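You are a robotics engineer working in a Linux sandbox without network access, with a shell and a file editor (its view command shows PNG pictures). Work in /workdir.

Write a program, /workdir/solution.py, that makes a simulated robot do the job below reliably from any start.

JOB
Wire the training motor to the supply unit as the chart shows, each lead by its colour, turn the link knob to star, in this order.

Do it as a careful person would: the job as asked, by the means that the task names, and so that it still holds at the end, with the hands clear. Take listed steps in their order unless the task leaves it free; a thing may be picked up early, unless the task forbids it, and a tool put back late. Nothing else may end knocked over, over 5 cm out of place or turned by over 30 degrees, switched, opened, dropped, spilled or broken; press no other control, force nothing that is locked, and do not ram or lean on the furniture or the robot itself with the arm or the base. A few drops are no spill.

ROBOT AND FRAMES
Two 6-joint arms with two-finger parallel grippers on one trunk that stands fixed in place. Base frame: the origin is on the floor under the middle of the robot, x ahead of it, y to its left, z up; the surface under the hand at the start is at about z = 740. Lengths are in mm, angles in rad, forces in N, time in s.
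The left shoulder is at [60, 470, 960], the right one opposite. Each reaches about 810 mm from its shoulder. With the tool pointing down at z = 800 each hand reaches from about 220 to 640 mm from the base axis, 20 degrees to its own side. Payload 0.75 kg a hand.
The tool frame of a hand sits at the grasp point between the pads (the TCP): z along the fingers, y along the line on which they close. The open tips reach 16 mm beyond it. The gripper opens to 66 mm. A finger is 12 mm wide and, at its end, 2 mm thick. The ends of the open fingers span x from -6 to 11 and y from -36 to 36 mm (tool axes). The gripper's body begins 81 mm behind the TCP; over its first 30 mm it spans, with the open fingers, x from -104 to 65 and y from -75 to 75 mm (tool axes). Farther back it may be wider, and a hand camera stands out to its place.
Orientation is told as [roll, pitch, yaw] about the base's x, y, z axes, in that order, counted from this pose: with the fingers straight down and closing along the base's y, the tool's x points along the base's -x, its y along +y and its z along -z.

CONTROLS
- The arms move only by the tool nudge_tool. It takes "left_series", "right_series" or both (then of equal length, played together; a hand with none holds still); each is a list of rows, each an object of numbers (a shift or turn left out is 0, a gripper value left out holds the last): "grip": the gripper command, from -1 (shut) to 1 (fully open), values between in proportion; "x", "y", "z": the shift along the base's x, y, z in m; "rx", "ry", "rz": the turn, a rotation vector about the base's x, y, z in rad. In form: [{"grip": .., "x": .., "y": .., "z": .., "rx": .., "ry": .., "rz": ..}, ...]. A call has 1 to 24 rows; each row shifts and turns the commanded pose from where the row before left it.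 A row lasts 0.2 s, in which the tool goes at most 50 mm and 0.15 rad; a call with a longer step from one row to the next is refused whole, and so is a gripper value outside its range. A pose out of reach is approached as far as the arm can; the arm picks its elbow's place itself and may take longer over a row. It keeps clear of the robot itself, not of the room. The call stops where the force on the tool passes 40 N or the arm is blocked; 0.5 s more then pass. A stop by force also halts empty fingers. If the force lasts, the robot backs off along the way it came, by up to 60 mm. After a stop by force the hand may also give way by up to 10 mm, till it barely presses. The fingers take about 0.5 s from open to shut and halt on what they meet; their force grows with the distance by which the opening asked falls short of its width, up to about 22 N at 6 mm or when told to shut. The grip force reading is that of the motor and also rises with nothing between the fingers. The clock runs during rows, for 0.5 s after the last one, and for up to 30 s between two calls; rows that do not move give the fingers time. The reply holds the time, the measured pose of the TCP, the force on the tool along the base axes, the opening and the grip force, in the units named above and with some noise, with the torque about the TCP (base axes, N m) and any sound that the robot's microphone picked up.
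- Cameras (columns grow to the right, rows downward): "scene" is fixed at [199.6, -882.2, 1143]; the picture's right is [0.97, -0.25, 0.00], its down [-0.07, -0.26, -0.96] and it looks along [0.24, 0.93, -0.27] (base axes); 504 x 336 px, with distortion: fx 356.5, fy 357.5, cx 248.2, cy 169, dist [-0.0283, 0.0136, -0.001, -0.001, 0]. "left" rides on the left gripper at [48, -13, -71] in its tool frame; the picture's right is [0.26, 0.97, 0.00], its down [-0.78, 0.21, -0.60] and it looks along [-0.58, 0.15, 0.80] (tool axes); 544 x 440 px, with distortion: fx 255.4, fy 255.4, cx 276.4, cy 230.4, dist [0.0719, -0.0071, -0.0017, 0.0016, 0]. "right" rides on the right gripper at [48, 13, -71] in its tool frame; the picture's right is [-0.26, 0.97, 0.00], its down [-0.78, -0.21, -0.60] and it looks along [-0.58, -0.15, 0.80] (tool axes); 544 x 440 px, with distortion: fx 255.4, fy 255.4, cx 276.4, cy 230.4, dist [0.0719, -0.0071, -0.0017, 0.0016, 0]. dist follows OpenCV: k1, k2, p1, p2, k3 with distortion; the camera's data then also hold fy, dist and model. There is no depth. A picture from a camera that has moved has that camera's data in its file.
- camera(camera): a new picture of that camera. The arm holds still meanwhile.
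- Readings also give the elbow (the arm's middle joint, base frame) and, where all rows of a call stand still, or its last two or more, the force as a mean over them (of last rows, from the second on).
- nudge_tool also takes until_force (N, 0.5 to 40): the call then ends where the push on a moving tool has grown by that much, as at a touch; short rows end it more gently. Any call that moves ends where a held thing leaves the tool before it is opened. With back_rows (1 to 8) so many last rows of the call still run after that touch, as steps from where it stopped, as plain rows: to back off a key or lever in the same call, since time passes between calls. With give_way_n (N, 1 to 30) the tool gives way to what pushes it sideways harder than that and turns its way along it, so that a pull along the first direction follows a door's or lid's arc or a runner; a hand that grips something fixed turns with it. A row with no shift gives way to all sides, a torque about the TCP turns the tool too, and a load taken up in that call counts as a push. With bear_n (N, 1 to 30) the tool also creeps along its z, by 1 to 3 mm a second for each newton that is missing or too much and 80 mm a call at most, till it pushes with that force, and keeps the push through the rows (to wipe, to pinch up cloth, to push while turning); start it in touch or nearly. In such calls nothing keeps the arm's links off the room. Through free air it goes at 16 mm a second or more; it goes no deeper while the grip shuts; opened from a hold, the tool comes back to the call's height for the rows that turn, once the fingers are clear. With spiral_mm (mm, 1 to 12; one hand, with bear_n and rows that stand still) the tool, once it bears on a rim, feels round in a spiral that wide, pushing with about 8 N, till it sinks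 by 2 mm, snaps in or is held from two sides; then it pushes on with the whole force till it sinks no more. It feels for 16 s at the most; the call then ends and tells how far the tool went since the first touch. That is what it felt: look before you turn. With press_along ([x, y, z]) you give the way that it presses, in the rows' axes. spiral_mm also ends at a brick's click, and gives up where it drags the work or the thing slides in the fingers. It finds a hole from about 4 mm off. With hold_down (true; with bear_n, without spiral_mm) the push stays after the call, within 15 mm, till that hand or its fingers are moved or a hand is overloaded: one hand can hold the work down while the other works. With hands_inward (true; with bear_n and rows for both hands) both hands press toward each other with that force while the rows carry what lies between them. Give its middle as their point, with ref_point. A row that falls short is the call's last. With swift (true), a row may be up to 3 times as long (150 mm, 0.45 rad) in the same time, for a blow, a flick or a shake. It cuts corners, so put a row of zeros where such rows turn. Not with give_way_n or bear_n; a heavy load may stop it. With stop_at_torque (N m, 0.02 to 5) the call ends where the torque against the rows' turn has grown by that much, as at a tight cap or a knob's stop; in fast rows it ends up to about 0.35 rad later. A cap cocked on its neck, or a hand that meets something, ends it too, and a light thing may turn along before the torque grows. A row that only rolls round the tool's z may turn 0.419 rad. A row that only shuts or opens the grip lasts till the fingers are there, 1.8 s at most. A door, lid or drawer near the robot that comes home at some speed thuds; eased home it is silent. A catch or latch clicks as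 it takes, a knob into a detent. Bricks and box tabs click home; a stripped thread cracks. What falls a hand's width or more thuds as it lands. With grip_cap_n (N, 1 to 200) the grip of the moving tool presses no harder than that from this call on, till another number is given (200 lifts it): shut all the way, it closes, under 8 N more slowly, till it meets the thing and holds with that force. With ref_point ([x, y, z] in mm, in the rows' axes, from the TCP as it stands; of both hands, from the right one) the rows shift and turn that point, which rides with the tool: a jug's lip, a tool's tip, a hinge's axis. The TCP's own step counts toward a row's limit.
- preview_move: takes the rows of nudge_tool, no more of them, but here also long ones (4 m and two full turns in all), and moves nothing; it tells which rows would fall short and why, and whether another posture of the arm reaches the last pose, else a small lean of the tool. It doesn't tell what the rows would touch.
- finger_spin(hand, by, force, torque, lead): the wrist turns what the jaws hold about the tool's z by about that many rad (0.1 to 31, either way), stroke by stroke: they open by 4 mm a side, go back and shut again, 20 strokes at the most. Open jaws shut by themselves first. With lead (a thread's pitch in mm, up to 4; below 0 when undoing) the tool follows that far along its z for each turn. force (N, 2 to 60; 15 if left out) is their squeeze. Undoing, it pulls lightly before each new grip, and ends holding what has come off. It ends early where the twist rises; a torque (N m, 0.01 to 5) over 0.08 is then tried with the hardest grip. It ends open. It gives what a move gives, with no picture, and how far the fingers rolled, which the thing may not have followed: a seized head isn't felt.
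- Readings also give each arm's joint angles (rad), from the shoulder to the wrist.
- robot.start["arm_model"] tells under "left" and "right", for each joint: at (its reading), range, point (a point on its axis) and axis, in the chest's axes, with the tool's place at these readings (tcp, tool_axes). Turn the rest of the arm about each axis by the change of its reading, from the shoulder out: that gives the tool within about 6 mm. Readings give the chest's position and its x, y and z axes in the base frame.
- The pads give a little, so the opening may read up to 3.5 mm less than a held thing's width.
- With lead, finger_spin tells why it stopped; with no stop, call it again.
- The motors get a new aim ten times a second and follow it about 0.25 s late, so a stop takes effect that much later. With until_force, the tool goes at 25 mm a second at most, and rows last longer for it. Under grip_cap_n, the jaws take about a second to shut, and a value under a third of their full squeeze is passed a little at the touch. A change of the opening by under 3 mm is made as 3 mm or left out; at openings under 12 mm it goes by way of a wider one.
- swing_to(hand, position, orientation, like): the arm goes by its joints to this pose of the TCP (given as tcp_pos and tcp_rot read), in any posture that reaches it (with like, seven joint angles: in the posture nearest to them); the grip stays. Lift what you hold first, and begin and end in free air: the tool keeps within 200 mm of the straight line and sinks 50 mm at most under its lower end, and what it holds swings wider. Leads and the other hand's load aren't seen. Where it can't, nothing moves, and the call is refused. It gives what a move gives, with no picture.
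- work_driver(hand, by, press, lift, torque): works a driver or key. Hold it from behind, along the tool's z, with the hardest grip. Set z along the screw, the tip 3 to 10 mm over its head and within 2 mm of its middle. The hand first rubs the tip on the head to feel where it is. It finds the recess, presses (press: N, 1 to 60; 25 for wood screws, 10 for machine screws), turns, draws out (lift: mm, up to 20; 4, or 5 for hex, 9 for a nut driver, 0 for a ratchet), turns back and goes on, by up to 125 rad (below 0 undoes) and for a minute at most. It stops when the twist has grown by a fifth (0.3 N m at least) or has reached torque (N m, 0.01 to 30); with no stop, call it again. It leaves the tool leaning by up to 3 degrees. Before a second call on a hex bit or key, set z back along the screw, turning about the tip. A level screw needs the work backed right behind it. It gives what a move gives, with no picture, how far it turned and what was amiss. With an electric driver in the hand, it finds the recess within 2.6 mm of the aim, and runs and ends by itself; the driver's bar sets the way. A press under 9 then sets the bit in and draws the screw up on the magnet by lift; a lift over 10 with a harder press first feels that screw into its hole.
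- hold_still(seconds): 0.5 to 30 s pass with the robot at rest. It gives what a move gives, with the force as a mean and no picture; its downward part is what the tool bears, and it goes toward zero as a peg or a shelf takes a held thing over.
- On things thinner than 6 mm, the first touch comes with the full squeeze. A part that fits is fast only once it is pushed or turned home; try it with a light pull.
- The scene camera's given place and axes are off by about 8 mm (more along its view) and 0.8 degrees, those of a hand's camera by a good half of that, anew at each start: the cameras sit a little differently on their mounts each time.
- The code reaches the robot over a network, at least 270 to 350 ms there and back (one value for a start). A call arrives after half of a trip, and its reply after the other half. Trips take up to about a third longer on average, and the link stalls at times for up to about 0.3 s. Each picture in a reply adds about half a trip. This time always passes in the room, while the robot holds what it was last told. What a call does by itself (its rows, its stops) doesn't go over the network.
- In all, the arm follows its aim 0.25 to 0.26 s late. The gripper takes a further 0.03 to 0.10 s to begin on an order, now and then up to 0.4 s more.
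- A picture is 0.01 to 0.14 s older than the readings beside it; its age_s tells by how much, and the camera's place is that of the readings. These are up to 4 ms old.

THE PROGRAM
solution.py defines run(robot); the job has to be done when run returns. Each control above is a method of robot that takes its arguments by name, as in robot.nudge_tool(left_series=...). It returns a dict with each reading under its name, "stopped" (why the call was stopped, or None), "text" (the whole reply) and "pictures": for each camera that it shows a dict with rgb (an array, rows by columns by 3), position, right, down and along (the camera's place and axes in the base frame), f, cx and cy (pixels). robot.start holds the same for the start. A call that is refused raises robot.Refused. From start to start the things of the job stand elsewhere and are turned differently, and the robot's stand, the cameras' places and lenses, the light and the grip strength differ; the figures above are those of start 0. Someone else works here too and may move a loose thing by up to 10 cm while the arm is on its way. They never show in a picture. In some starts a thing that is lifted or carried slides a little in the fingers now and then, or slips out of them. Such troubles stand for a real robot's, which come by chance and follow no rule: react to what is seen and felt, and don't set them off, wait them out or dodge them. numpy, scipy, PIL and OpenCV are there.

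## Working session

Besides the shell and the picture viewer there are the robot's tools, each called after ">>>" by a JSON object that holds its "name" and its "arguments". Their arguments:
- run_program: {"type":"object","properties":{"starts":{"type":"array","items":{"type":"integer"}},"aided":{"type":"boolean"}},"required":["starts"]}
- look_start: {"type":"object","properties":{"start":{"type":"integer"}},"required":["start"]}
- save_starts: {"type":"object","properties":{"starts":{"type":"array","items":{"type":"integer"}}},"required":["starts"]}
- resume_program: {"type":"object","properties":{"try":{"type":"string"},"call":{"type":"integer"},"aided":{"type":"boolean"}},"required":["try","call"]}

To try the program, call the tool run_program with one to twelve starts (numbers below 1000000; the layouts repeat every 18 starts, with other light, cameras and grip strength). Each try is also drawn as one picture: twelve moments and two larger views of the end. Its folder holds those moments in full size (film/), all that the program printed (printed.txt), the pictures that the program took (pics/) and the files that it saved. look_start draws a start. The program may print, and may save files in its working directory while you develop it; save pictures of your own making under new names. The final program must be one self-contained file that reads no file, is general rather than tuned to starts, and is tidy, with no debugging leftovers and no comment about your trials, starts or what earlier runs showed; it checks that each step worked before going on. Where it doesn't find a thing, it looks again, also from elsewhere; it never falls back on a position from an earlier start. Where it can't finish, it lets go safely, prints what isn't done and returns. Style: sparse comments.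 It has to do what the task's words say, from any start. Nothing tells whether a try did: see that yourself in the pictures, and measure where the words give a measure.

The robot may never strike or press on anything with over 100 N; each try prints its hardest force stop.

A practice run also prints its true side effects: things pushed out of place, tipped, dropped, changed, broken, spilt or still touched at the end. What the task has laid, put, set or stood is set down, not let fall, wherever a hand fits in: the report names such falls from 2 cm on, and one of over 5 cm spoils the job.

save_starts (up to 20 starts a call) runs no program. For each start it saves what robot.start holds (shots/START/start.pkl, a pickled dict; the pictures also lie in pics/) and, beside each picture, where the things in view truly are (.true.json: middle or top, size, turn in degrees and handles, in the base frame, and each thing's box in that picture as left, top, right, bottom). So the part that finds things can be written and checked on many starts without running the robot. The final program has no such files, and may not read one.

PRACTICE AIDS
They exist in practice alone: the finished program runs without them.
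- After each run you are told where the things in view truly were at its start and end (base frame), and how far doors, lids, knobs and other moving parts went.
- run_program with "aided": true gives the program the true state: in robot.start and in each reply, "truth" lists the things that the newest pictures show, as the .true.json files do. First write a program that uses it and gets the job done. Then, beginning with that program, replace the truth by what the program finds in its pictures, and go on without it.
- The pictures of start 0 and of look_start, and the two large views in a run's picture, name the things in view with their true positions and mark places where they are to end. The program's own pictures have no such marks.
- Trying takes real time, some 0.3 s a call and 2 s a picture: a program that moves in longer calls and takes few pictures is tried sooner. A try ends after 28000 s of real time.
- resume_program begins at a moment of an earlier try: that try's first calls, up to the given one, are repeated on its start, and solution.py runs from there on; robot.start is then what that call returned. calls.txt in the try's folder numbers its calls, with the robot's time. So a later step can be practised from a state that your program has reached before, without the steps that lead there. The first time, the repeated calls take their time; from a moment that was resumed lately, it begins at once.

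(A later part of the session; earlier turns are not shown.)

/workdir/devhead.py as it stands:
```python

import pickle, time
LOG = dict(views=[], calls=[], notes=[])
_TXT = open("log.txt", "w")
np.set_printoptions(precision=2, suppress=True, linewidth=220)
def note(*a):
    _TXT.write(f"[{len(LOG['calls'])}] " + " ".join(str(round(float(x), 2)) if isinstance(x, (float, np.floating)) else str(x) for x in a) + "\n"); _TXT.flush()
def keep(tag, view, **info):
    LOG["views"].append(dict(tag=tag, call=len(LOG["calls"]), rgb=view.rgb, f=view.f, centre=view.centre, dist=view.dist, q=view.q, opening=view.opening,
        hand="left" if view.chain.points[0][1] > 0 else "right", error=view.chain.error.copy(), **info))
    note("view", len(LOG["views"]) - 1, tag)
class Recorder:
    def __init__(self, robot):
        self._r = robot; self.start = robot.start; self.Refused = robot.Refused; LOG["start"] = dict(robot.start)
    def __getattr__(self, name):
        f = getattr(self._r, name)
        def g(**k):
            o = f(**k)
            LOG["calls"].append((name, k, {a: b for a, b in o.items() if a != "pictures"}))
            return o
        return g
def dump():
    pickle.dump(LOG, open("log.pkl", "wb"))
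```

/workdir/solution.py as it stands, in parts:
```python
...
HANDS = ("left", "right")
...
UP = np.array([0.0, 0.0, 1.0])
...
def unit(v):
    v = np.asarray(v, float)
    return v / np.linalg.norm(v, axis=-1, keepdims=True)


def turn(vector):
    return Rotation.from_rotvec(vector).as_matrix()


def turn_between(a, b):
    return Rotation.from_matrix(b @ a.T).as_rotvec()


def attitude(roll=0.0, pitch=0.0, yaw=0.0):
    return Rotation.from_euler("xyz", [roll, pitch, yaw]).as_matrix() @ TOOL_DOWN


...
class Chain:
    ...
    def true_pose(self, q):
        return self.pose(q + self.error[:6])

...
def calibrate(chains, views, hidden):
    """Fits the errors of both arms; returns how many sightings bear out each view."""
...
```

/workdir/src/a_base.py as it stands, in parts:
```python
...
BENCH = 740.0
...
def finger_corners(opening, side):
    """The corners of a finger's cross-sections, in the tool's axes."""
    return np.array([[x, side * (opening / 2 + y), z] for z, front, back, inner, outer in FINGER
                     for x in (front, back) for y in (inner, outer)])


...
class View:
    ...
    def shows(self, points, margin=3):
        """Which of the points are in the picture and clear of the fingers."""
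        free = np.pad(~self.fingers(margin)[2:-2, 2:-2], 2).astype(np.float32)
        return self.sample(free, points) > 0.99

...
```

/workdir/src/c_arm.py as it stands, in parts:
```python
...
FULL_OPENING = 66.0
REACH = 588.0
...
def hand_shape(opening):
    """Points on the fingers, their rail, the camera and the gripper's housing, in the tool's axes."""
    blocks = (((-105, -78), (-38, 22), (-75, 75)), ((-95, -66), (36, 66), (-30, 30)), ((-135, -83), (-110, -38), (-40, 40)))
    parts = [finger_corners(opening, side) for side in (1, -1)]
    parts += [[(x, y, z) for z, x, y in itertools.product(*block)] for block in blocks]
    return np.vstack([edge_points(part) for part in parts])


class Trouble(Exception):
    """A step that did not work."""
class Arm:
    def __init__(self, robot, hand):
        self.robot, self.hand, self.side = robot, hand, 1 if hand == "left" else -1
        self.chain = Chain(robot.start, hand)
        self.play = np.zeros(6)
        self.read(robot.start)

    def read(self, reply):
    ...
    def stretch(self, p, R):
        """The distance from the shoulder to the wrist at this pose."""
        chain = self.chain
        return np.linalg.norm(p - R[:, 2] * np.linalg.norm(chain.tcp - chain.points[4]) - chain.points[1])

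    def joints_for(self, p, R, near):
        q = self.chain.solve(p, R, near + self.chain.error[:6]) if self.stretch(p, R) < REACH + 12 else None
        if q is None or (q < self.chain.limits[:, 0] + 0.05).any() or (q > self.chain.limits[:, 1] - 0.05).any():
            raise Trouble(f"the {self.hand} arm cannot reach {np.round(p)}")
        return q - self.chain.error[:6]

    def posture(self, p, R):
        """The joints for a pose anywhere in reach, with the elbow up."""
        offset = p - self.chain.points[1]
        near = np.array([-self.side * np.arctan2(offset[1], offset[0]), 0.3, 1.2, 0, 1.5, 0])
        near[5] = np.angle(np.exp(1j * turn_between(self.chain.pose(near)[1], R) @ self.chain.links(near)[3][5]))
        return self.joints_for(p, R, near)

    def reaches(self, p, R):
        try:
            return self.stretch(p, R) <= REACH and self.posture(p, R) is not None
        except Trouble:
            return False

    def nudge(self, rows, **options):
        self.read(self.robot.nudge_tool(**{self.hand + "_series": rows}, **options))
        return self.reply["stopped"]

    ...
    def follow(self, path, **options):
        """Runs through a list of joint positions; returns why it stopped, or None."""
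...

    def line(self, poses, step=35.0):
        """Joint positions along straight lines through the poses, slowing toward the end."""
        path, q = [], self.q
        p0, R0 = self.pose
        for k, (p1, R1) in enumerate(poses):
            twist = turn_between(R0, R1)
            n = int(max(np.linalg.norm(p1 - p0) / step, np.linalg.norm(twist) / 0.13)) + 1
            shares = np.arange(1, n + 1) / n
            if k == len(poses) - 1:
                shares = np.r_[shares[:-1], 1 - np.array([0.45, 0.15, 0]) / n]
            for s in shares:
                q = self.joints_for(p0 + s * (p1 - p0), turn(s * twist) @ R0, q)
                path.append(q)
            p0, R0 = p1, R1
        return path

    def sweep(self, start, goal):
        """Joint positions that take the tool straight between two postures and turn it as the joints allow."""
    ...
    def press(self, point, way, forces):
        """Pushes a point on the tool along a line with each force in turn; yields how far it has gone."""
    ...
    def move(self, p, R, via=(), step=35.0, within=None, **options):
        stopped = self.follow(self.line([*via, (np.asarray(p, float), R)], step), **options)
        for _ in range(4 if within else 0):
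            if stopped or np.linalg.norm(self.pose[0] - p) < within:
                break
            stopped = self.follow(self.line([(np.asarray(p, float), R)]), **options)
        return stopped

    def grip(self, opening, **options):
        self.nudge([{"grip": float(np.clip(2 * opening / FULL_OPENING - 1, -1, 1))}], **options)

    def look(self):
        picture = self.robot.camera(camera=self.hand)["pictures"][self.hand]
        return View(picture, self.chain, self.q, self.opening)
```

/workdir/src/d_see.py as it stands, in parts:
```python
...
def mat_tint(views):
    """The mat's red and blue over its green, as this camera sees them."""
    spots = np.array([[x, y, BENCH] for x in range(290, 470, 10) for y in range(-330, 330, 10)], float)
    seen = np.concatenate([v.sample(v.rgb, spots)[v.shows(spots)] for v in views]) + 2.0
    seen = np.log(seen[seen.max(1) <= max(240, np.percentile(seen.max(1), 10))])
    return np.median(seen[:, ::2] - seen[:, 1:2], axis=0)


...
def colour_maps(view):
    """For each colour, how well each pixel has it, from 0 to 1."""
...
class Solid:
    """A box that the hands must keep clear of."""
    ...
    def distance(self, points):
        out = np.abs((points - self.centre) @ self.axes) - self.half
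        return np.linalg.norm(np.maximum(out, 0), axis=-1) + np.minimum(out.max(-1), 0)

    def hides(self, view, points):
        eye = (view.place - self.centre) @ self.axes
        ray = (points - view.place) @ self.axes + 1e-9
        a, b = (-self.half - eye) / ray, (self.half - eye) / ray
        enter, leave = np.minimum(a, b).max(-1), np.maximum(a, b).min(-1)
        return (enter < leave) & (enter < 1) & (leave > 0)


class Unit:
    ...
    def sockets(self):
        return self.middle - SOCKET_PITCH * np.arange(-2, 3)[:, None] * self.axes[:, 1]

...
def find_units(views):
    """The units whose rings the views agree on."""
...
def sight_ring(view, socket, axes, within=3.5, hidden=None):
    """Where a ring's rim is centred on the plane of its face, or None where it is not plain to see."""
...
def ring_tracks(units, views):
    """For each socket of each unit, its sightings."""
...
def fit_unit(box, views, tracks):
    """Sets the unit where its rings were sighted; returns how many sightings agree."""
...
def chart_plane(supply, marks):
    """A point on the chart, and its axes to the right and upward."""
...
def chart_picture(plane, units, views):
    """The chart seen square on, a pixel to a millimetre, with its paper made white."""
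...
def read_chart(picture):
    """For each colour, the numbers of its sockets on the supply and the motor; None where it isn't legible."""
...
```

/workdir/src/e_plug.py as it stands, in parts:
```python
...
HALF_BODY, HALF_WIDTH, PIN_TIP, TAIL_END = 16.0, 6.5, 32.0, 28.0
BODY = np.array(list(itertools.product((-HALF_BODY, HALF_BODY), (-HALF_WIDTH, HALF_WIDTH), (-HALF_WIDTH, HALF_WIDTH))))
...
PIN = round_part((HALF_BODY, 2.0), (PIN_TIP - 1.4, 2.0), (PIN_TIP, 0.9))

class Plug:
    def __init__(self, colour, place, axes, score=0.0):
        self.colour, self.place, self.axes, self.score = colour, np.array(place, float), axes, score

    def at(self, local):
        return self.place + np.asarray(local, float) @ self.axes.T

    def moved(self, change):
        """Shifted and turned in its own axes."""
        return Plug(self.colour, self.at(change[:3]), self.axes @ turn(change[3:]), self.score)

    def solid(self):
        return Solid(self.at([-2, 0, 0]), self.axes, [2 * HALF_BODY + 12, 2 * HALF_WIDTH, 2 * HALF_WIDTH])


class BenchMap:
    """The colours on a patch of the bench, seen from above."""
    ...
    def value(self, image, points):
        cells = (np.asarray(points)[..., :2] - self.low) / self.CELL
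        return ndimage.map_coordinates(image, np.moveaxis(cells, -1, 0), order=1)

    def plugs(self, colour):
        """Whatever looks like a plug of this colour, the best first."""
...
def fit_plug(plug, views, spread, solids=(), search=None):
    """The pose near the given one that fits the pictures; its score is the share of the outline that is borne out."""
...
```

```bash
cd /workdir; cat > src/f_site.py <<'E'


# The bench: what stands and lies where, and how the hands get about on it.

# Poses for the left hand, mirrored for the right: x, y, z, roll, pitch, yaw.
BENCH_VIEWS = [(320, 380, 1000, 0.0, 0.1, 0.0), (450, 350, 1000, 0.0, 0.05, 0.2), (470, 170, 990, -0.2, 0.05, -0.1),
               (380, 100, 1000, -0.15, -0.1, 0.0), (300, 120, 1000, 0.0, 0.1, 0.2)]
UNIT_VIEWS = [(400, 40, 930, -0.4, 0.1, 1.1), (400, 80, 885, -0.45, -0.3, 0.0), (330, 60, 890, -0.2, -0.55, -0.3),
              (330, 200, 890, 0.1, -0.55, -0.2), (380, 320, 885, 0.2, -0.35, -0.6), (410, 350, 950, 0.0, -0.35, -1.2)]
SPARE_VIEWS = [(360, 260, 1050, 0.0, -0.45, -0.2), (360, 120, 1060, -0.2, -0.4, 0.2), (300, 30, 960, -0.3, -0.45, 0.0),
               (340, 300, 940, 0.2, -0.5, 0.2)]
REST = (300, 430, 1020, 0.0, 0.0, 0.0)
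FINGERTIP = np.array([2.25, 0.0, 16.0])
SIGHT = unit([-0.24, 0.0, 0.97])
SEATED = 12.0


def leaning(arm, p, angle):
    """A turn that leans the hand back toward its shoulder."""
    return turn(angle * unit(np.cross(UP, arm.chain.points[1] - p)))


class Site:
    def __init__(self, robot):
        self.arms = [Arm(robot, hand) for hand in HANDS]
        self.units, self.wiring, self.loose, self.seated = {}, None, [], {}
        self.slope = np.array([0.0, 0.0, BENCH])
        self.chart = None

    def bench(self, p):
        return self.slope @ [p[0], p[1], 1]

    def solids(self, margin=0.0, but=None):
        solids = [box.solid(margin) for box in self.units.values()]
        if "motor" in self.units:
            box = self.units["motor"]
            solids += [Solid(box.middle + box.axes @ centre, box.axes, size) for centre, size in
                       (([55, 0, 43], [40, 40, 22]), ([145, 0, 8], [110, 150, 112]))]
        return solids + [plug.solid() for plug in self.seated.values() if plug is not but]

    def clearance(self, p, R, opening, solids, held=None):
        shape = hand_shape(round(opening))
        if held is not None:
            shape = np.vstack([shape, held.at(BODY), held.at(PIN[-12:])])
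        points = p + shape @ R.T
        return min([s.distance(points).min() for s in solids if s.distance(p) < 220], default=99.0)

    def travel(self, arm, p, R, held=None):
        """Up, across and down, by the lowest way that is clear."""
        for other in self.arms:
            if other is not arm and other.busy:
                self.rest(other)
        arm.busy = True
        solids, (p0, R0) = self.solids(), arm.pose
        ends = [(p0, R0), (np.asarray(p, float), R)]
        room = min(6.0, *(self.clearance(a, b, arm.opening, solids, held) - 1 for a, b in ends))
        short = np.linalg.norm(p - p0) < 40 and np.linalg.norm(turn_between(R0, R)) < 0.3
        for height in (0,) * short + (125, 160, 210):
            tops = [(arm.pulled_in(np.r_[a[:2], max(a[2], self.bench(a) + height)], b), b) for a, b in ends]
            rise = arm.line([tops[0]], 45, slow=False) if np.linalg.norm(tops[0][0] - p0) > 2 else []
            across = arm.sweep((rise or [arm.q])[-1], arm.posture(*tops[1])) if height else []
            path = rise + across + arm.line([ends[1]], 30, start=(rise + across or [arm.q])[-1])
            if all(self.clearance(*arm.chain.true_pose(q), arm.opening, solids, held) > room for q in path):
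                if arm.follow(path):
                    raise Trouble(f"the {arm.hand} hand met something on its way")
                return
        raise Trouble(f"the {arm.hand} hand has no clear way")

    def visit(self, arm, pose):
        x, y, z, roll, pitch, yaw = pose
        self.travel(arm, np.array([x, y * arm.side, z], float), attitude(roll * arm.side, pitch, yaw * arm.side))

    def rest(self, arm):
        self.visit(arm, REST)
        arm.busy = False

    def look_around(self, arm, poses):
        views = []
        for pose in poses:
            self.visit(arm, pose)
            arm.grip(FULL_OPENING)
            views.append(arm.look())
            keep("survey", views[-1])  #D
        return views

    def look_down(self, arm, target, yaw, distance=210.0, pitch=0.0):
        """A picture with the target in the part that the fingers leave free."""
        for lean in np.radians(np.arange(0, 41, 5)):
            for twist in (0, 0.6, -0.6):
                R = leaning(arm, target, lean) @ attitude(0, pitch, yaw + twist)
                p = target - R @ (arm.chain.mount[0] + distance * SIGHT)
                if arm.reaches(p, R) and self.clearance(p, R, FULL_OPENING, self.solids()) > 8:
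                    self.travel(arm, p, R)
                    arm.grip(FULL_OPENING)
                    return arm.look()
        raise Trouble(f"the {arm.hand} hand cannot look at {np.round(target)}")

    def survey(self):
        """Calibrates the arms, and finds the units, the wiring and the plugs."""
        chains = [arm.chain for arm in self.arms]
        for arm in self.arms:
            arm.busy = False
        for arm in self.arms:
            self.rest(arm)
        views = [v for arm in self.arms for v in self.look_around(arm, BENCH_VIEWS + UNIT_VIEWS)]
        for attempt in range(2):
            support, marks = calibrate(chains, views)
            note("support", support)  #D
            for chain in chains:
                chain.tint = mat_tint([v for v in views if v.chain is chain])
            colour_maps.cache_clear()
            self.units = find_units(views)
            if len(self.units) == 2:
                plane = chart_plane(self.units["supply"], marks)
                self.wiring = plane and read_chart(chart_picture(plane, self.units, views))
            borne = [sum(n >= 15 for n, v in zip(support, views) if v.chain is chain) for chain in chains]
            note("units", list(self.units), self.wiring, borne)  #D
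            if self.wiring and min(borne) >= 4 or attempt:
                break
            views += [v for arm in self.arms for v in self.look_around(arm, SPARE_VIEWS)]
        if not self.wiring:
            raise Trouble("the chart cannot be read" if len(self.units) == 2 else "the units were not found")
        tracks = ring_tracks(self.units, views)
        for box in self.units.values():
            fit_unit(box, views, tracks)
        self.slope[2] = np.mean([box.middle[2] for box in self.units.values()]) - SOCKET_HEIGHT
        for arm, name in zip(self.arms[::-1], ("motor", "supply")):
            views += self.look_at_sockets(arm, self.units[name])
        tracks = ring_tracks(self.units, views)
        support, marks = calibrate(chains, views, [t for t in tracks.values() if len(t) > 2])  #D
        for box in self.units.values():
            n = fit_unit(box, views, tracks)  #D
            note(box.name, n, box.middle, np.degrees(box.yaw), [len(tracks[box.name, k]) for k in range(5)])  #D
        note("support", support)  #D
        LOG["err"] = {a.hand: a.chain.error.copy() for a in self.arms}  #D
        self.find_loose(views)
        points = [p.place - HALF_WIDTH * UP for p in self.loose]
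        points = np.array(points + [s - SOCKET_HEIGHT * UP for box in self.units.values() for s in box.sockets[::2]])
        terms = np.c_[points[:, :2], np.ones(len(points))]
        self.slope = least_squares(lambda x: np.r_[terms @ x - points[:, 2], 100 * x[:2]], self.slope, loss="cauchy").x
        note("bench", self.slope * [1e3, 1e3, 1], terms @ self.slope - points[:, 2])  #D

    def look_at_sockets(self, arm, box):
        views = []
        for socket in box.sockets[::2]:
            for lean in np.radians(np.arange(0, 36, 5)):
                R = leaning(arm, socket, lean) @ attitude(0, -0.3, box.yaw)
                p = socket + box.axes @ [-75, 0, 25]
                if arm.reaches(p, R) and self.clearance(p, R, arm.opening, self.solids()) > 15:
                    self.travel(arm, p, R)
                    views.append(arm.look())
                    keep("sockets", views[-1])  #D
                    break
        return views

    def plugs_in(self, views, bench_map, colour):
        """The plugs of a colour on a map whose outlines the best of the pictures bear out."""
        found, solids = [], self.solids()
        for guess in bench_map.plugs(colour)[:6]:
            guess.place[2] = self.bench(guess.place) + HALF_WIDTH
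            near = [v for v in views if v.shows(guess.at(BODY)).all() and unit(v.place - guess.place)[2] > 0.6]
            near = sorted(near, key=lambda v: np.linalg.norm(v.place - guess.place))[:3]
            if near:
                plug = fit_plug(guess, near, [3, 3, 3, 0.1, 0.1, 0.15], solids, LYING)
                note("  cand", colour, plug.place, guess.score, plug.score, len(near))  #D
                if plug.score > 0.62 and all(np.linalg.norm(plug.place - p.place) > 22 for p in found):
                    found.append(Plug(colour, plug.place, plug.axes, plug.score + 0.5 * guess.score))
        return sorted(found, key=lambda p: -p.score)

    def find_loose(self, views):
        bench_map = BenchMap(views, self.solids(4), (190, -560), (640, 560), self.bench([400, 0]) + 7.5)
        self.loose = [plug for colour in COLOURS if self.open_sockets(colour)
                      for plug in self.plugs_in(views, bench_map, colour)[:len(self.open_sockets(colour))]]
        note("loose", [(p.colour, p.place.round()) for p in self.loose])  #D
        self.map = bench_map

    def scan(self, spare=False):
        arms = sorted(self.arms, key=lambda arm: not arm.busy)
        self.find_loose([v for arm in arms for v in self.look_around(arm, BENCH_VIEWS + UNIT_VIEWS[1:5] * spare)])

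    def open_sockets(self, colour):
        return [name for name in RINGS if (name, colour) not in self.seated]
E
cat > src/g_job.py <<'E'


# The job: each plug is picked up, carried to its socket and pushed home; then the knob is turned.

def levelled(axes):
    """The plug's axes without their roll."""
    left = unit(np.cross(UP, axes[:, 0]))
    return np.column_stack([axes[:, 0], left, np.cross(axes[:, 0], left)])


def in_hand(plug, p, R):
    """The plug in the tool's axes, as the fingers centre and square it."""
    place, along = R.T @ (plug.place - p) * [1, 0, 1], unit(R.T @ plug.axes[:, 0] * [1, 0, 1])
    left = np.array([0.0, -np.sign(along[0]), 0.0])
    return Plug(plug.colour, place, np.column_stack([along, left, np.cross(along, left)]))


def on_tool(held, p, R):
    return Plug(held.colour, p + R @ held.place, R @ held.axes)


class Grasp:
    """The fingertips' place on a plug, the hand's pitch and roll about it, and the opening on the way in."""

    def __init__(self, along, aside, rise, pitch, roll, opening):
        self.spot, self.pitch, self.roll, self.opening = np.array([along, aside, rise]), pitch, roll, opening

    def pose(self, plug):
        axes = levelled(plug.axes)
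        R = axes @ turn([self.roll, 0, 0]) @ attitude(0, -self.pitch, 0)
        return plug.place + axes @ self.spot - R @ FINGERTIP, R


class Job(Site):
    def socket(self, name, colour):
        return self.units[name].sockets[self.wiring[colour][name]]

    def socket_pose(self, arm, name, colour, held):
        """The hand's attitude for this socket with the least roll that reaches it, and a cost; None if there is none."""
        box, tip, options = self.units[name], held.at([PIN_TIP, 0, 0]), []
        home = self.socket(name, colour) + SEATED * box.axes[:, 0]
        others = [plug.solid() for plug in self.seated.values()]
        for roll in np.arange(-12, 39, 3):
            R = box.axes @ turn([-arm.side * np.radians(roll), 0, 0]) @ held.axes.T
            p = home - R @ tip
            if arm.stretch(p, R) <= REACH and self.clearance(p, R, 20, [box.solid()]) > 2:
                room = self.clearance(p, R, 20, others)
                ease = max(0, arm.stretch(p, R) - REACH + 20)
                options.append((abs(roll) + 0.4 * ease + 8 * max(0, 4 - room), roll, R))
        return min(options, key=lambda option: option[0])[::2] if options else None

    def hand_for(self, name, colour):
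        """The arm and the pitch of the grasp with which a plug best goes into this socket."""
        options = []
        for arm, pitch in itertools.product(self.arms, np.radians([15, 21, 27])):
            plug = Plug(colour, np.zeros(3), np.eye(3))
            pose = self.socket_pose(arm, name, colour, in_hand(plug, *Grasp(-4, 0, -2, pitch, 0, 24).pose(plug)))
            if pose:
                options.append((pose[0] + 90 * pitch + 60 * (arm is not self.arms[name == "motor"]), arm, pitch))
        if not options:
            raise Trouble(f"the {name}'s socket for the {colour} lead is out of reach")
        return min(options, key=lambda option: option[0])[1:]

    def plan_grasp(self, arm, plug, bench_map, others, pitch, failed):
        """The least costly grasp: one fit for the socket if a pitch is given, else any that lifts the plug."""
        solids = [s for s in self.solids(but=plug) if s.distance(plug.place) < 200]
        others = [p.solid() for p in others if np.linalg.norm(p.place - plug.place) < 70]
        clutter = np.max([bench_map.maps[c] for c in COLOURS if c != plug.colour], axis=0)
        axes, options = levelled(plug.axes), []
        places = (-4, -8, 0, -11) if pitch else (-4, -10, 4, 11, -21)
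        pitches = (pitch,) if pitch else np.radians([15, 0, 30, -20])
        rolls = (0, 8, -8) if pitch else (0, 15, -15, 26, -26, 35, -35)
        for along, (opening, aside), rise, tilt, roll in itertools.product(
                places, ((26, 0), (21, 0), (21, 2), (21, -2), (18, 0)), (-2.3, -0.3), pitches, np.radians(rolls)):
            grasp = Grasp(along, aside, rise, tilt, roll, opening)
            gap = opening / 2 - abs(aside) - HALF_WIDTH
            cost = 0.12 * abs(along + 4) + 2.5 / gap + 0.5 * (rise + 2.3) + 6 * abs(roll) + 2 * abs(tilt - pitches[0])
            swept = np.array([[x, side * y, 0] for side in (1, -1) for x in along + np.linspace(-6, 6, 5)
                              for y in np.linspace(8.5, opening / 2 + side * aside + 4, 4)])
            cost += (12 if rise < -1 else 4) * bench_map.value(clutter, plug.place + swept @ axes.T).mean()
            cost += sum(4 for g in failed if abs(g.spot[0] - along) < 3 and abs(g.roll - roll) < 0.1)
            options.append((cost, grasp))
        best = (np.inf, None)
        for cost, grasp in sorted(options, key=lambda option: option[0]):
            if cost >= best[0]:
                break
            p, R = grasp.pose(plug)
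            low = min(c[2] - self.bench(c) for side in (1, -1) for c in p + finger_corners(grasp.opening, side)[:4] @ R.T)
            room = self.clearance(p, R, grasp.opening, solids)
            if low > 0.8 and room > 2 and arm.reaches(p, R):
                cost += max(0, 5 - room) + 1.5 * max(0, 1.5 - self.clearance(p, R, grasp.opening, others))
                best = min(best, (cost, grasp), key=lambda option: option[0])
        return best

    def find_again(self, arm, plug):
        """Looks at a loose plug from above; returns the picture, its map and the plug as it lies now."""
        yaw = np.arctan2(plug.axes[1, 0], plug.axes[0, 0])
        for _ in range(3):
            view = self.look_down(arm, plug.place, yaw)
            keep("above " + plug.colour, view)  #D
            bench_map = BenchMap([view], self.solids(3), plug.place[:2] - 140, plug.place[:2] + 140, self.bench(plug.place) + 7.5)
            found = self.plugs_in([view], bench_map, plug.colour)
            if not found:
                break
            now = min(found, key=lambda p: np.linalg.norm(p.place - plug.place))
            settled = np.linalg.norm(now.place - plug.place) < 35
            plug.place, plug.axes = now.place, now.axes
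            if settled:
                return view, bench_map
        self.loose.remove(plug)
        raise Trouble(f"the {plug.colour} plug is not where it was")

    def pick_up(self, arm, plug, grasp, above):
        """Returns the plug in the tool's axes."""
        p, R = grasp.pose(plug)
        arm.grip(grasp.opening)
        self.travel(arm, p - 19 * R[:, 2], R)
        near = arm.look()
        keep("near " + plug.colour, near)  #D
        seen = fit_plug(plug, [above, near], [3, 3, 3, 0.1, 0.12, 0.15], self.solids(but=plug), LYING)
        check = fit_plug(seen, [near], [0.5, 0.5, 0.5, 0.02, 0.02, 0.02], self.solids(but=plug))
        note("near", seen.place, seen.place[2] - self.bench(seen.place), np.degrees(seen.axes[2]), seen.score, check.score, truth(arm, seen))  #D
        if check.score < 0.5:
            raise Trouble(f"the {plug.colour} plug has moved")
        p, R = grasp.pose(seen)
        for back in (11, 5, 0):
            if arm.move(p - back * R[:, 2], R):
                raise Trouble(f"the fingers met something at the {plug.colour} plug")
            note("  down", arm.pose[0] - p + back * R[:, 2], arm.force)  #D
        if (p - arm.pose[0]) @ R[:, 2] > 1.0:
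            arm.move(p, R)
            note("  down", arm.pose[0] - p, arm.force)  #D
        if (p - arm.pose[0]) @ R[:, 2] > 2.5:
            raise Trouble(f"the fingers do not get down beside the {plug.colour} plug")
        arm.grip(0)
        held = in_hand(seen, *arm.pose)
        note("shut", arm.opening, held.place, np.degrees(np.arcsin(held.axes[2, 0])), truth(arm, on_tool(held, *arm.pose)))  #D
        if not (10.5 if grasp.spot[0] > -HALF_BODY else 3) < arm.opening < 13.5:
            raise Trouble(f"the fingers did not close on the {plug.colour} plug")
        back = p - 30 * R[:, 2] - 12 * seen.axes[:, 0]
        clear = self.clearance(back, R, arm.opening, self.solids(), held) > 4
        arm.move(back if clear else p - 30 * R[:, 2], R, via=[(p - 12 * R[:, 2], R)])
        return self.check_hold(arm, held)[0]

    def check_hold(self, arm, held):
        view = arm.look()
        keep("held " + held.colour, view, held=(held.place, held.axes))  #D
        if arm.opening < 3:
            raise Trouble(f"the {held.colour} plug has slipped out")
        seen = fit_plug(on_tool(held, view.tcp, view.tool), [view], [3, 0.4, 2, 0.02, 0.12, 0.02], search=SLIPPED)
        now = in_hand(seen, view.tcp, view.tool)
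        change = (now.at([PIN_TIP, 0, 0]) - held.at([PIN_TIP, 0, 0])) @ held.axes
        note("hold", arm.opening, seen.score, change, np.degrees(held.axes[:, 2] @ now.axes[:, 0]), truth(arm, on_tool(held, *arm.pose)))  #D
        return held, view

    def insert(self, arm, held, name):
        colour, box = held.colour, self.units[name]
        socket, way = self.socket(name, colour), box.axes[:, 0]
        R, tip = self.socket_pose(arm, name, colour, held)[1], held.at([PIN_TIP, 0, 0])
        self.travel(arm, socket - 18 * way - R @ tip, R, held)
        held, view = self.check_hold(arm, held)
        ring = sight_ring(view, socket, box.axes, 2.5, lambda points: on_tool(held, view.tcp, view.tool).solid().hides(view, points))
        note("ring", None if ring is None else ring - socket, "roll", np.degrees(np.arcsin((R @ held.axes)[2, 1])), arm.stretch(*arm.pose))  #D
        for gap in (12, 8, 5, 2.5, 0, -2, -4):
            arm.move(socket - gap * way - R @ tip, R)
            note("  in", gap, arm.pose[0] + arm.pose[1] @ tip - socket, arm.force, truth(arm, on_tool(held, *arm.pose)))  #D
        for gone in arm.press(tip, way, (3, 6, 9, 12, 15, 18, 21)):
            note("  push", arm.pose[0] + arm.pose[1] @ tip - socket, arm.force, truth(arm, on_tool(held, *arm.pose)))  #D
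        note("  eased", arm.pose[0] + arm.pose[1] @ tip - socket, arm.force, truth(arm, on_tool(held, *arm.pose)))  #D
        keep("pushed " + colour, arm.look(), held=(held.place, held.axes))  #D
        home = Plug(colour, socket + (SEATED - PIN_TIP) * way, R @ held.axes)
        arm.grip(20)
        p, R = arm.pose
        arm.move(arm.pulled_in(p - 30 * R[:, 2], R), R, via=[(p - 12 * R[:, 2], R)])
        view = arm.look()
        keep("left " + colour, view)  #D
        seen = fit_plug(home, [view], [3, 0.7, 0.7, 0.5, 0.08, 0.05], search=SLIPPED)
        note("seated", seen.score, seen.at([PIN_TIP, 0, 0]) - socket, np.degrees(seen.axes[2]), truth(arm, home))  #D
        self.seated[name, colour] = home

    def shadows(self, name, colour, plug):
        """Whether a plug on the bench lies under a lead that is put into this socket."""
        ahead, aside, _ = (plug.place - self.socket(name, colour)) @ self.units[name].axes
        return -105 < ahead < 10 and abs(aside) < 65

    def next_task(self, failures):
        """The plug to take next and the unit that it goes to."""
        options = []
        for plug in self.loose:
            twins = [p for p in self.loose if p.colour == plug.colour and p is not plug]
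            names = self.open_sockets(plug.colour)
            if twins:
                names = [names[plug.place[1] < twins[0].place[1]]]
            for name in names:
                socket, side = self.socket(name, plug.colour), 1 if name == "supply" else -1
                cost = 0.02 * side * socket[1] + 0.002 * np.linalg.norm(socket - plug.place)
                cost += 20 * sum(self.shadows(name, plug.colour, p) for p in self.loose if p is not plug)
                cost += sum(0.02 * max(0, np.linalg.norm(socket - p.place) - 500) for p in twins)
                cost += 1.5 * (not self.arms[name == "motor"].busy) + 6 * len(failures.get((name, plug.colour), ()))
                options.append((cost, plug, name))
        return min(options, key=lambda option: option[0])[1:]

    def wire(self):
        failures = {}
        for _ in range(14):
            if len(self.seated) == 10:
                break
            if not self.loose:
                self.scan()
            plug, name = self.next_task(failures)
            arm, pitch = self.hand_for(name, plug.colour)
            note("TASK", plug.colour, name, arm.hand, np.degrees(pitch), plug.place)  #D
            failed, grasp = failures.setdefault((name, plug.colour), []), None
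            try:
                above, bench_map = self.find_again(arm, plug)
                others = [p for c in COLOURS if c != plug.colour for p in bench_map.plugs(c) if p.score > 0.7]
                cost, grasp = self.plan_grasp(arm, plug, bench_map, others, pitch, failed)
                note("grasp", cost, grasp and vars(grasp))  #D
                if grasp is None:
                    self.loose.remove(plug)
                    continue
                held = self.pick_up(arm, plug, grasp, above)
                self.loose.remove(plug)
                self.insert(arm, held, name)
            except Trouble as trouble:
                note("TROUBLE", trouble)  #D
                if grasp:
                    failed.append(grasp)
                arm.grip(max(arm.opening, 22))


def run(robot):
    job = Job(robot)
    job.survey()
    job.wire()
    for arm in job.arms:
        job.rest(arm)
E
python - <<'E'
s=open('/workdir/src/c_arm.py').read()
s=s.replace('''    def line(self, poses, step=35.0):
        """Joint positions along straight lines through the poses, slowing toward the end."""
        path, q = [], self.q
        p0, R0 = self.pose
''','''    def line(self, poses, step=35.0, start=None, slow=True):
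        """Joint positions along straight lines through the poses, slowing toward the end."""
        path, q = [], self.q if start is None else start
        p0, R0 = self.chain.true_pose(q)
''').replace("if k == len(poses) - 1:","if slow and k == len(poses) - 1:")
s=s.replace("        self.play = np.zeros(6)\n        self.read(robot.start)","        self.play, self.busy, self.asked = np.zeros(6), False, None\n        self.read(robot.start)")
s=s.replace('''    def joints_for(''','''    def pulled_in(self, p, R):
        """The place moved toward the shoulder as far as it takes to reach it."""
        for _ in range(40):
            if self.stretch(p, R) > REACH + 2:
                p = p + 2 * unit((self.chain.points[1] - p) * [1, 1, 0])
        return p

    def joints_for(''')
s=s.replace('''        self.nudge([{"grip": float(np.clip(2 * opening / FULL_OPENING - 1, -1, 1))}], **options)
''','''        if opening != self.asked:
            self.nudge([{"grip": float(np.clip(2 * opening / FULL_OPENING - 1, -1, 1))}], **options)
            self.asked = opening
''')
open('/workdir/src/c_arm.py','w').write(s)
s=open('/workdir/src/e_plug.py').read()
s=s.replace('''

class Plug:''','''

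def changes(x=(0,), y=(0,), z=(0,), pitch=(0,), yaw=(0,)):
    return np.array(list(itertools.product(x, y, z, (0,), pitch, yaw)), float)


LYING = changes(np.arange(-4, 4.1), np.arange(-2, 2.1), (-2, 0, 2, 5), (-0.12, 0, 0.12), (-0.1, 0, 0.1))
SLIPPED = changes(x=np.arange(-7, 7.1, 0.7), z=np.arange(-7, 4.1), pitch=np.arange(-0.36, 0.37, 0.04))


class Plug:''',1)
open('/workdir/src/e_plug.py','w').write(s)
E
cat >> devhead.py <<'E'
def truth(arm, plug):
    t = [np.array(x["centre"]) for x in arm.reply.get("truth", []) if x["name"] == plug.colour + " plug"]
    if not t: return ""
    c = plug.at([8, 0, 0]); t = min(t, key=lambda x: np.linalg.norm(x - c))
    return f"T{t.astype(int)} e{np.round(c - t, 1)}"
E
cat > devtail.py <<'E'
_run = run
def run(robot):
    robot = Recorder(robot)
    LOG["truth"] = robot.start.get("truth")
    try: _run(robot)
    finally: dump()
E
cat > build.py <<'E'
import glob,sys,re
src=''.join(open(f).read() for f in sorted(glob.glob('/workdir/src/*.py')))
if 'final' in sys.argv: src=''.join(l for l in src.splitlines(True) if not l.rstrip().endswith('#D'))
else: src+=open('/workdir/devhead.py').read()+''.join(open(f).read() for f in sys.argv[1:])+open('/workdir/devtail.py').read()
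compile(src,'solution.py','exec'); open('/workdir/solution.py','w').write(src); print(src.count('\n'),'lines')
E
python build.py
```

```text
1419 lines
```

>>> {"name": "run_program", "arguments": {"starts": [8,2], "aided": true}}

```text
start 8: the program crashed; ended at 0 s after 0 calls; force stops 0; side effects: none; picture: runs/011_start8/film.png
truly, at the start (base frame, mm): brown lead middle [393.0, -46.0, 743.0]; brown plug middle [391.0, 216.0, 746.0], turned 128.0 degrees; brown plug middle [394.0, -308.0, 746.0], turned 130.0 degrees; black lead middle [486.0, -18.0, 743.0]; black plug middle [498.0, 244.0, 746.0], turned 45.0 degrees; black plug middle [473.0, -280.0, 746.0], turned 53.0 degrees; grey lead middle [332.0, -123.0, 743.0]; grey plug middle [313.0, 138.0, 746.0], turned 54.0 degrees; grey plug middle [351.0, -384.0, 746.0], turned 50.0 degrees; blue lead middle [433.0, -9.0, 743.0]; blue plug middle [437.0, 253.0, 746.0], turned 86.0 degrees; blue plug middle [429.0, -271.0, 746.0], turned 62.0 degrees; green lead middle [446.0, -153.0, 743.0]; green plug middle [447.0, 108.0, 746.0], turned 128.0 degrees; green plug middle [418.0, -413.0, 746.0], turned 95.0 degrees; link knob middle [582.0, -170.0, 830.0], turned to -45.0 degrees (shut -45.0, open 45.0)
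truly, at the end (base frame, mm): brown lead middle [393.0, -46.0, 743.0]; brown plug middle [391.0, 216.0, 746.0], turned 128.0 degrees; brown plug middle [394.0, -308.0, 746.0], turned 130.0 degrees; black lead middle [486.0, -18.0, 743.0]; black plug middle [498.0, 244.0, 746.0], turned 45.0 degrees; black plug middle [473.0, -280.0, 746.0], turned 53.0 degrees; grey lead middle [332.0, -123.0, 743.0]; grey plug middle [313.0, 138.0, 746.0], turned 54.0 degrees; grey plug middle [351.0, -384.0, 746.0], turned 50.0 degrees; blue lead middle [433.0, -9.0, 743.0]; blue plug middle [437.0, 253.0, 746.0], turned 86.0 degrees; blue plug middle [429.0, -271.0, 746.0], turned 62.0 degrees; green lead middle [446.0, -153.0, 743.0]; green plug middle [447.0, 108.0, 746.0], turned 128.0 degrees; green plug middle [418.0, -413.0, 746.0], turned 95.0 degrees; link knob middle [582.0, -170.0, 830.0], turned to -45.0 degrees (shut -45.0, open 45.0)
truly, parts that move: link knob turns from -45 (shut) to 45 (open) degrees: -45 at the start, -45 to -45 on the way, -45 at the end
Traceback (most recent call last):
  File "solution.py", line 1418, in run
    try: _run(robot)
         ~~~~^^^^^^^
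  File "solution.py", line 1382, in run
    job.survey()
    ~~~~~~~~~~^^
  File "solution.py", line 1070, in survey
    self.rest(arm)
    ~~~~~~~~~^^^^^
  File "solution.py", line 1040, in rest
    self.visit(arm, REST)
    ~~~~~~~~~~^^^^^^^^^^^
  File "solution.py", line 1037, in visit
    self.travel(arm, np.array([x, y * arm.side, z], float), attitude(roll * arm.side, pitch, yaw * arm.side))
    ~~~~~~~~~~~^^^^^^^^^^^^^^^^^^^^^^^^^^^^^^^^^^^^^^^^^^^^^^^^^^^^^^^^^^^^^^^^^^^^^^^^^^^^^^^^^^^^^^^^^^^^^^
  File "solution.py", line 1024, in travel
    for height in (0,) * short + (125, 160, 210):
                  ~~~~~^~~~~~~
TypeError: can't multiply sequence by non-int of type 'numpy.bool'

start 2: the program crashed; ended at 0 s after 0 calls; force stops 0; side effects: none; picture: runs/011_start2/film.png
truly, at the start (base frame, mm): brown lead middle [513.0, 64.0, 743.0]; brown plug middle [525.0, 326.0, 746.0], turned 125.0 degrees; brown plug middle [501.0, -198.0, 746.0], turned 128.0 degrees; black lead middle [459.0, -83.0, 743.0]; black plug middle [439.0, 178.0, 746.0], turned 51.0 degrees; black plug middle [478.0, -345.0, 746.0], turned 60.0 degrees; grey lead middle [304.0, 46.0, 743.0]; grey plug middle [305.0, 308.0, 746.0], turned 50.0 degrees; grey plug middle [303.0, -216.0, 746.0], turned 46.0 degrees; blue lead middle [399.0, -7.0, 743.0]; blue plug middle [415.0, 255.0, 746.0], turned 84.0 degrees; blue plug middle [384.0, -268.0, 746.0], turned 58.0 degrees; green lead middle [377.0, 81.0, 743.0]; green plug middle [412.0, 340.0, 746.0], turned 125.0 degrees; green plug middle [342.0, -179.0, 746.0], turned 104.0 degrees; link knob middle [582.0, -120.0, 830.0], turned to -45.0 degrees (shut -45.0, open 45.0)
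truly, at the end (base frame, mm): brown lead middle [513.0, 64.0, 743.0]; brown plug middle [525.0, 326.0, 746.0], turned 125.0 degrees; brown plug middle [501.0, -198.0, 746.0], turned 128.0 degrees; black lead middle [459.0, -83.0, 743.0]; black plug middle [439.0, 178.0, 746.0], turned 51.0 degrees; black plug middle [478.0, -345.0, 746.0], turned 60.0 degrees; grey lead middle [304.0, 46.0, 743.0]; grey plug middle [305.0, 308.0, 746.0], turned 50.0 degrees; grey plug middle [303.0, -216.0, 746.0], turned 46.0 degrees; blue lead middle [399.0, -7.0, 743.0]; blue plug middle [415.0, 255.0, 746.0], turned 84.0 degrees; blue plug middle [384.0, -268.0, 746.0], turned 58.0 degrees; green lead middle [377.0, 81.0, 743.0]; green plug middle [412.0, 340.0, 746.0], turned 125.0 degrees; green plug middle [342.0, -179.0, 746.0], turned 104.0 degrees; link knob middle [582.0, -120.0, 830.0], turned to -45.0 degrees (shut -45.0, open 45.0)
truly, parts that move: link knob turns from -45 (shut) to 45 (open) degrees: -45 at the start, -45 to -45 on the way, -45 at the end
Traceback (most recent call last):
  File "solution.py", line 1418, in run
    try: _run(robot)
         ~~~~^^^^^^^
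  File "solution.py", line 1382, in run
    job.survey()
    ~~~~~~~~~~^^
  File "solution.py", line 1070, in survey
    self.rest(arm)
    ~~~~~~~~~^^^^^
  File "solution.py", line 1040, in rest
    self.visit(arm, REST)
    ~~~~~~~~~~^^^^^^^^^^^
  File "solution.py", line 1037, in visit
    self.travel(arm, np.array([x, y * arm.side, z], float), attitude(roll * arm.side, pitch, yaw * arm.side))
    ~~~~~~~~~~~^^^^^^^^^^^^^^^^^^^^^^^^^^^^^^^^^^^^^^^^^^^^^^^^^^^^^^^^^^^^^^^^^^^^^^^^^^^^^^^^^^^^^^^^^^^^^^
  File "solution.py", line 1024, in travel
    for height in (0,) * short + (125, 160, 210):
                  ~~~~~^~~~~~~
TypeError: can't multiply sequence by non-int of type 'numpy.bool'
```

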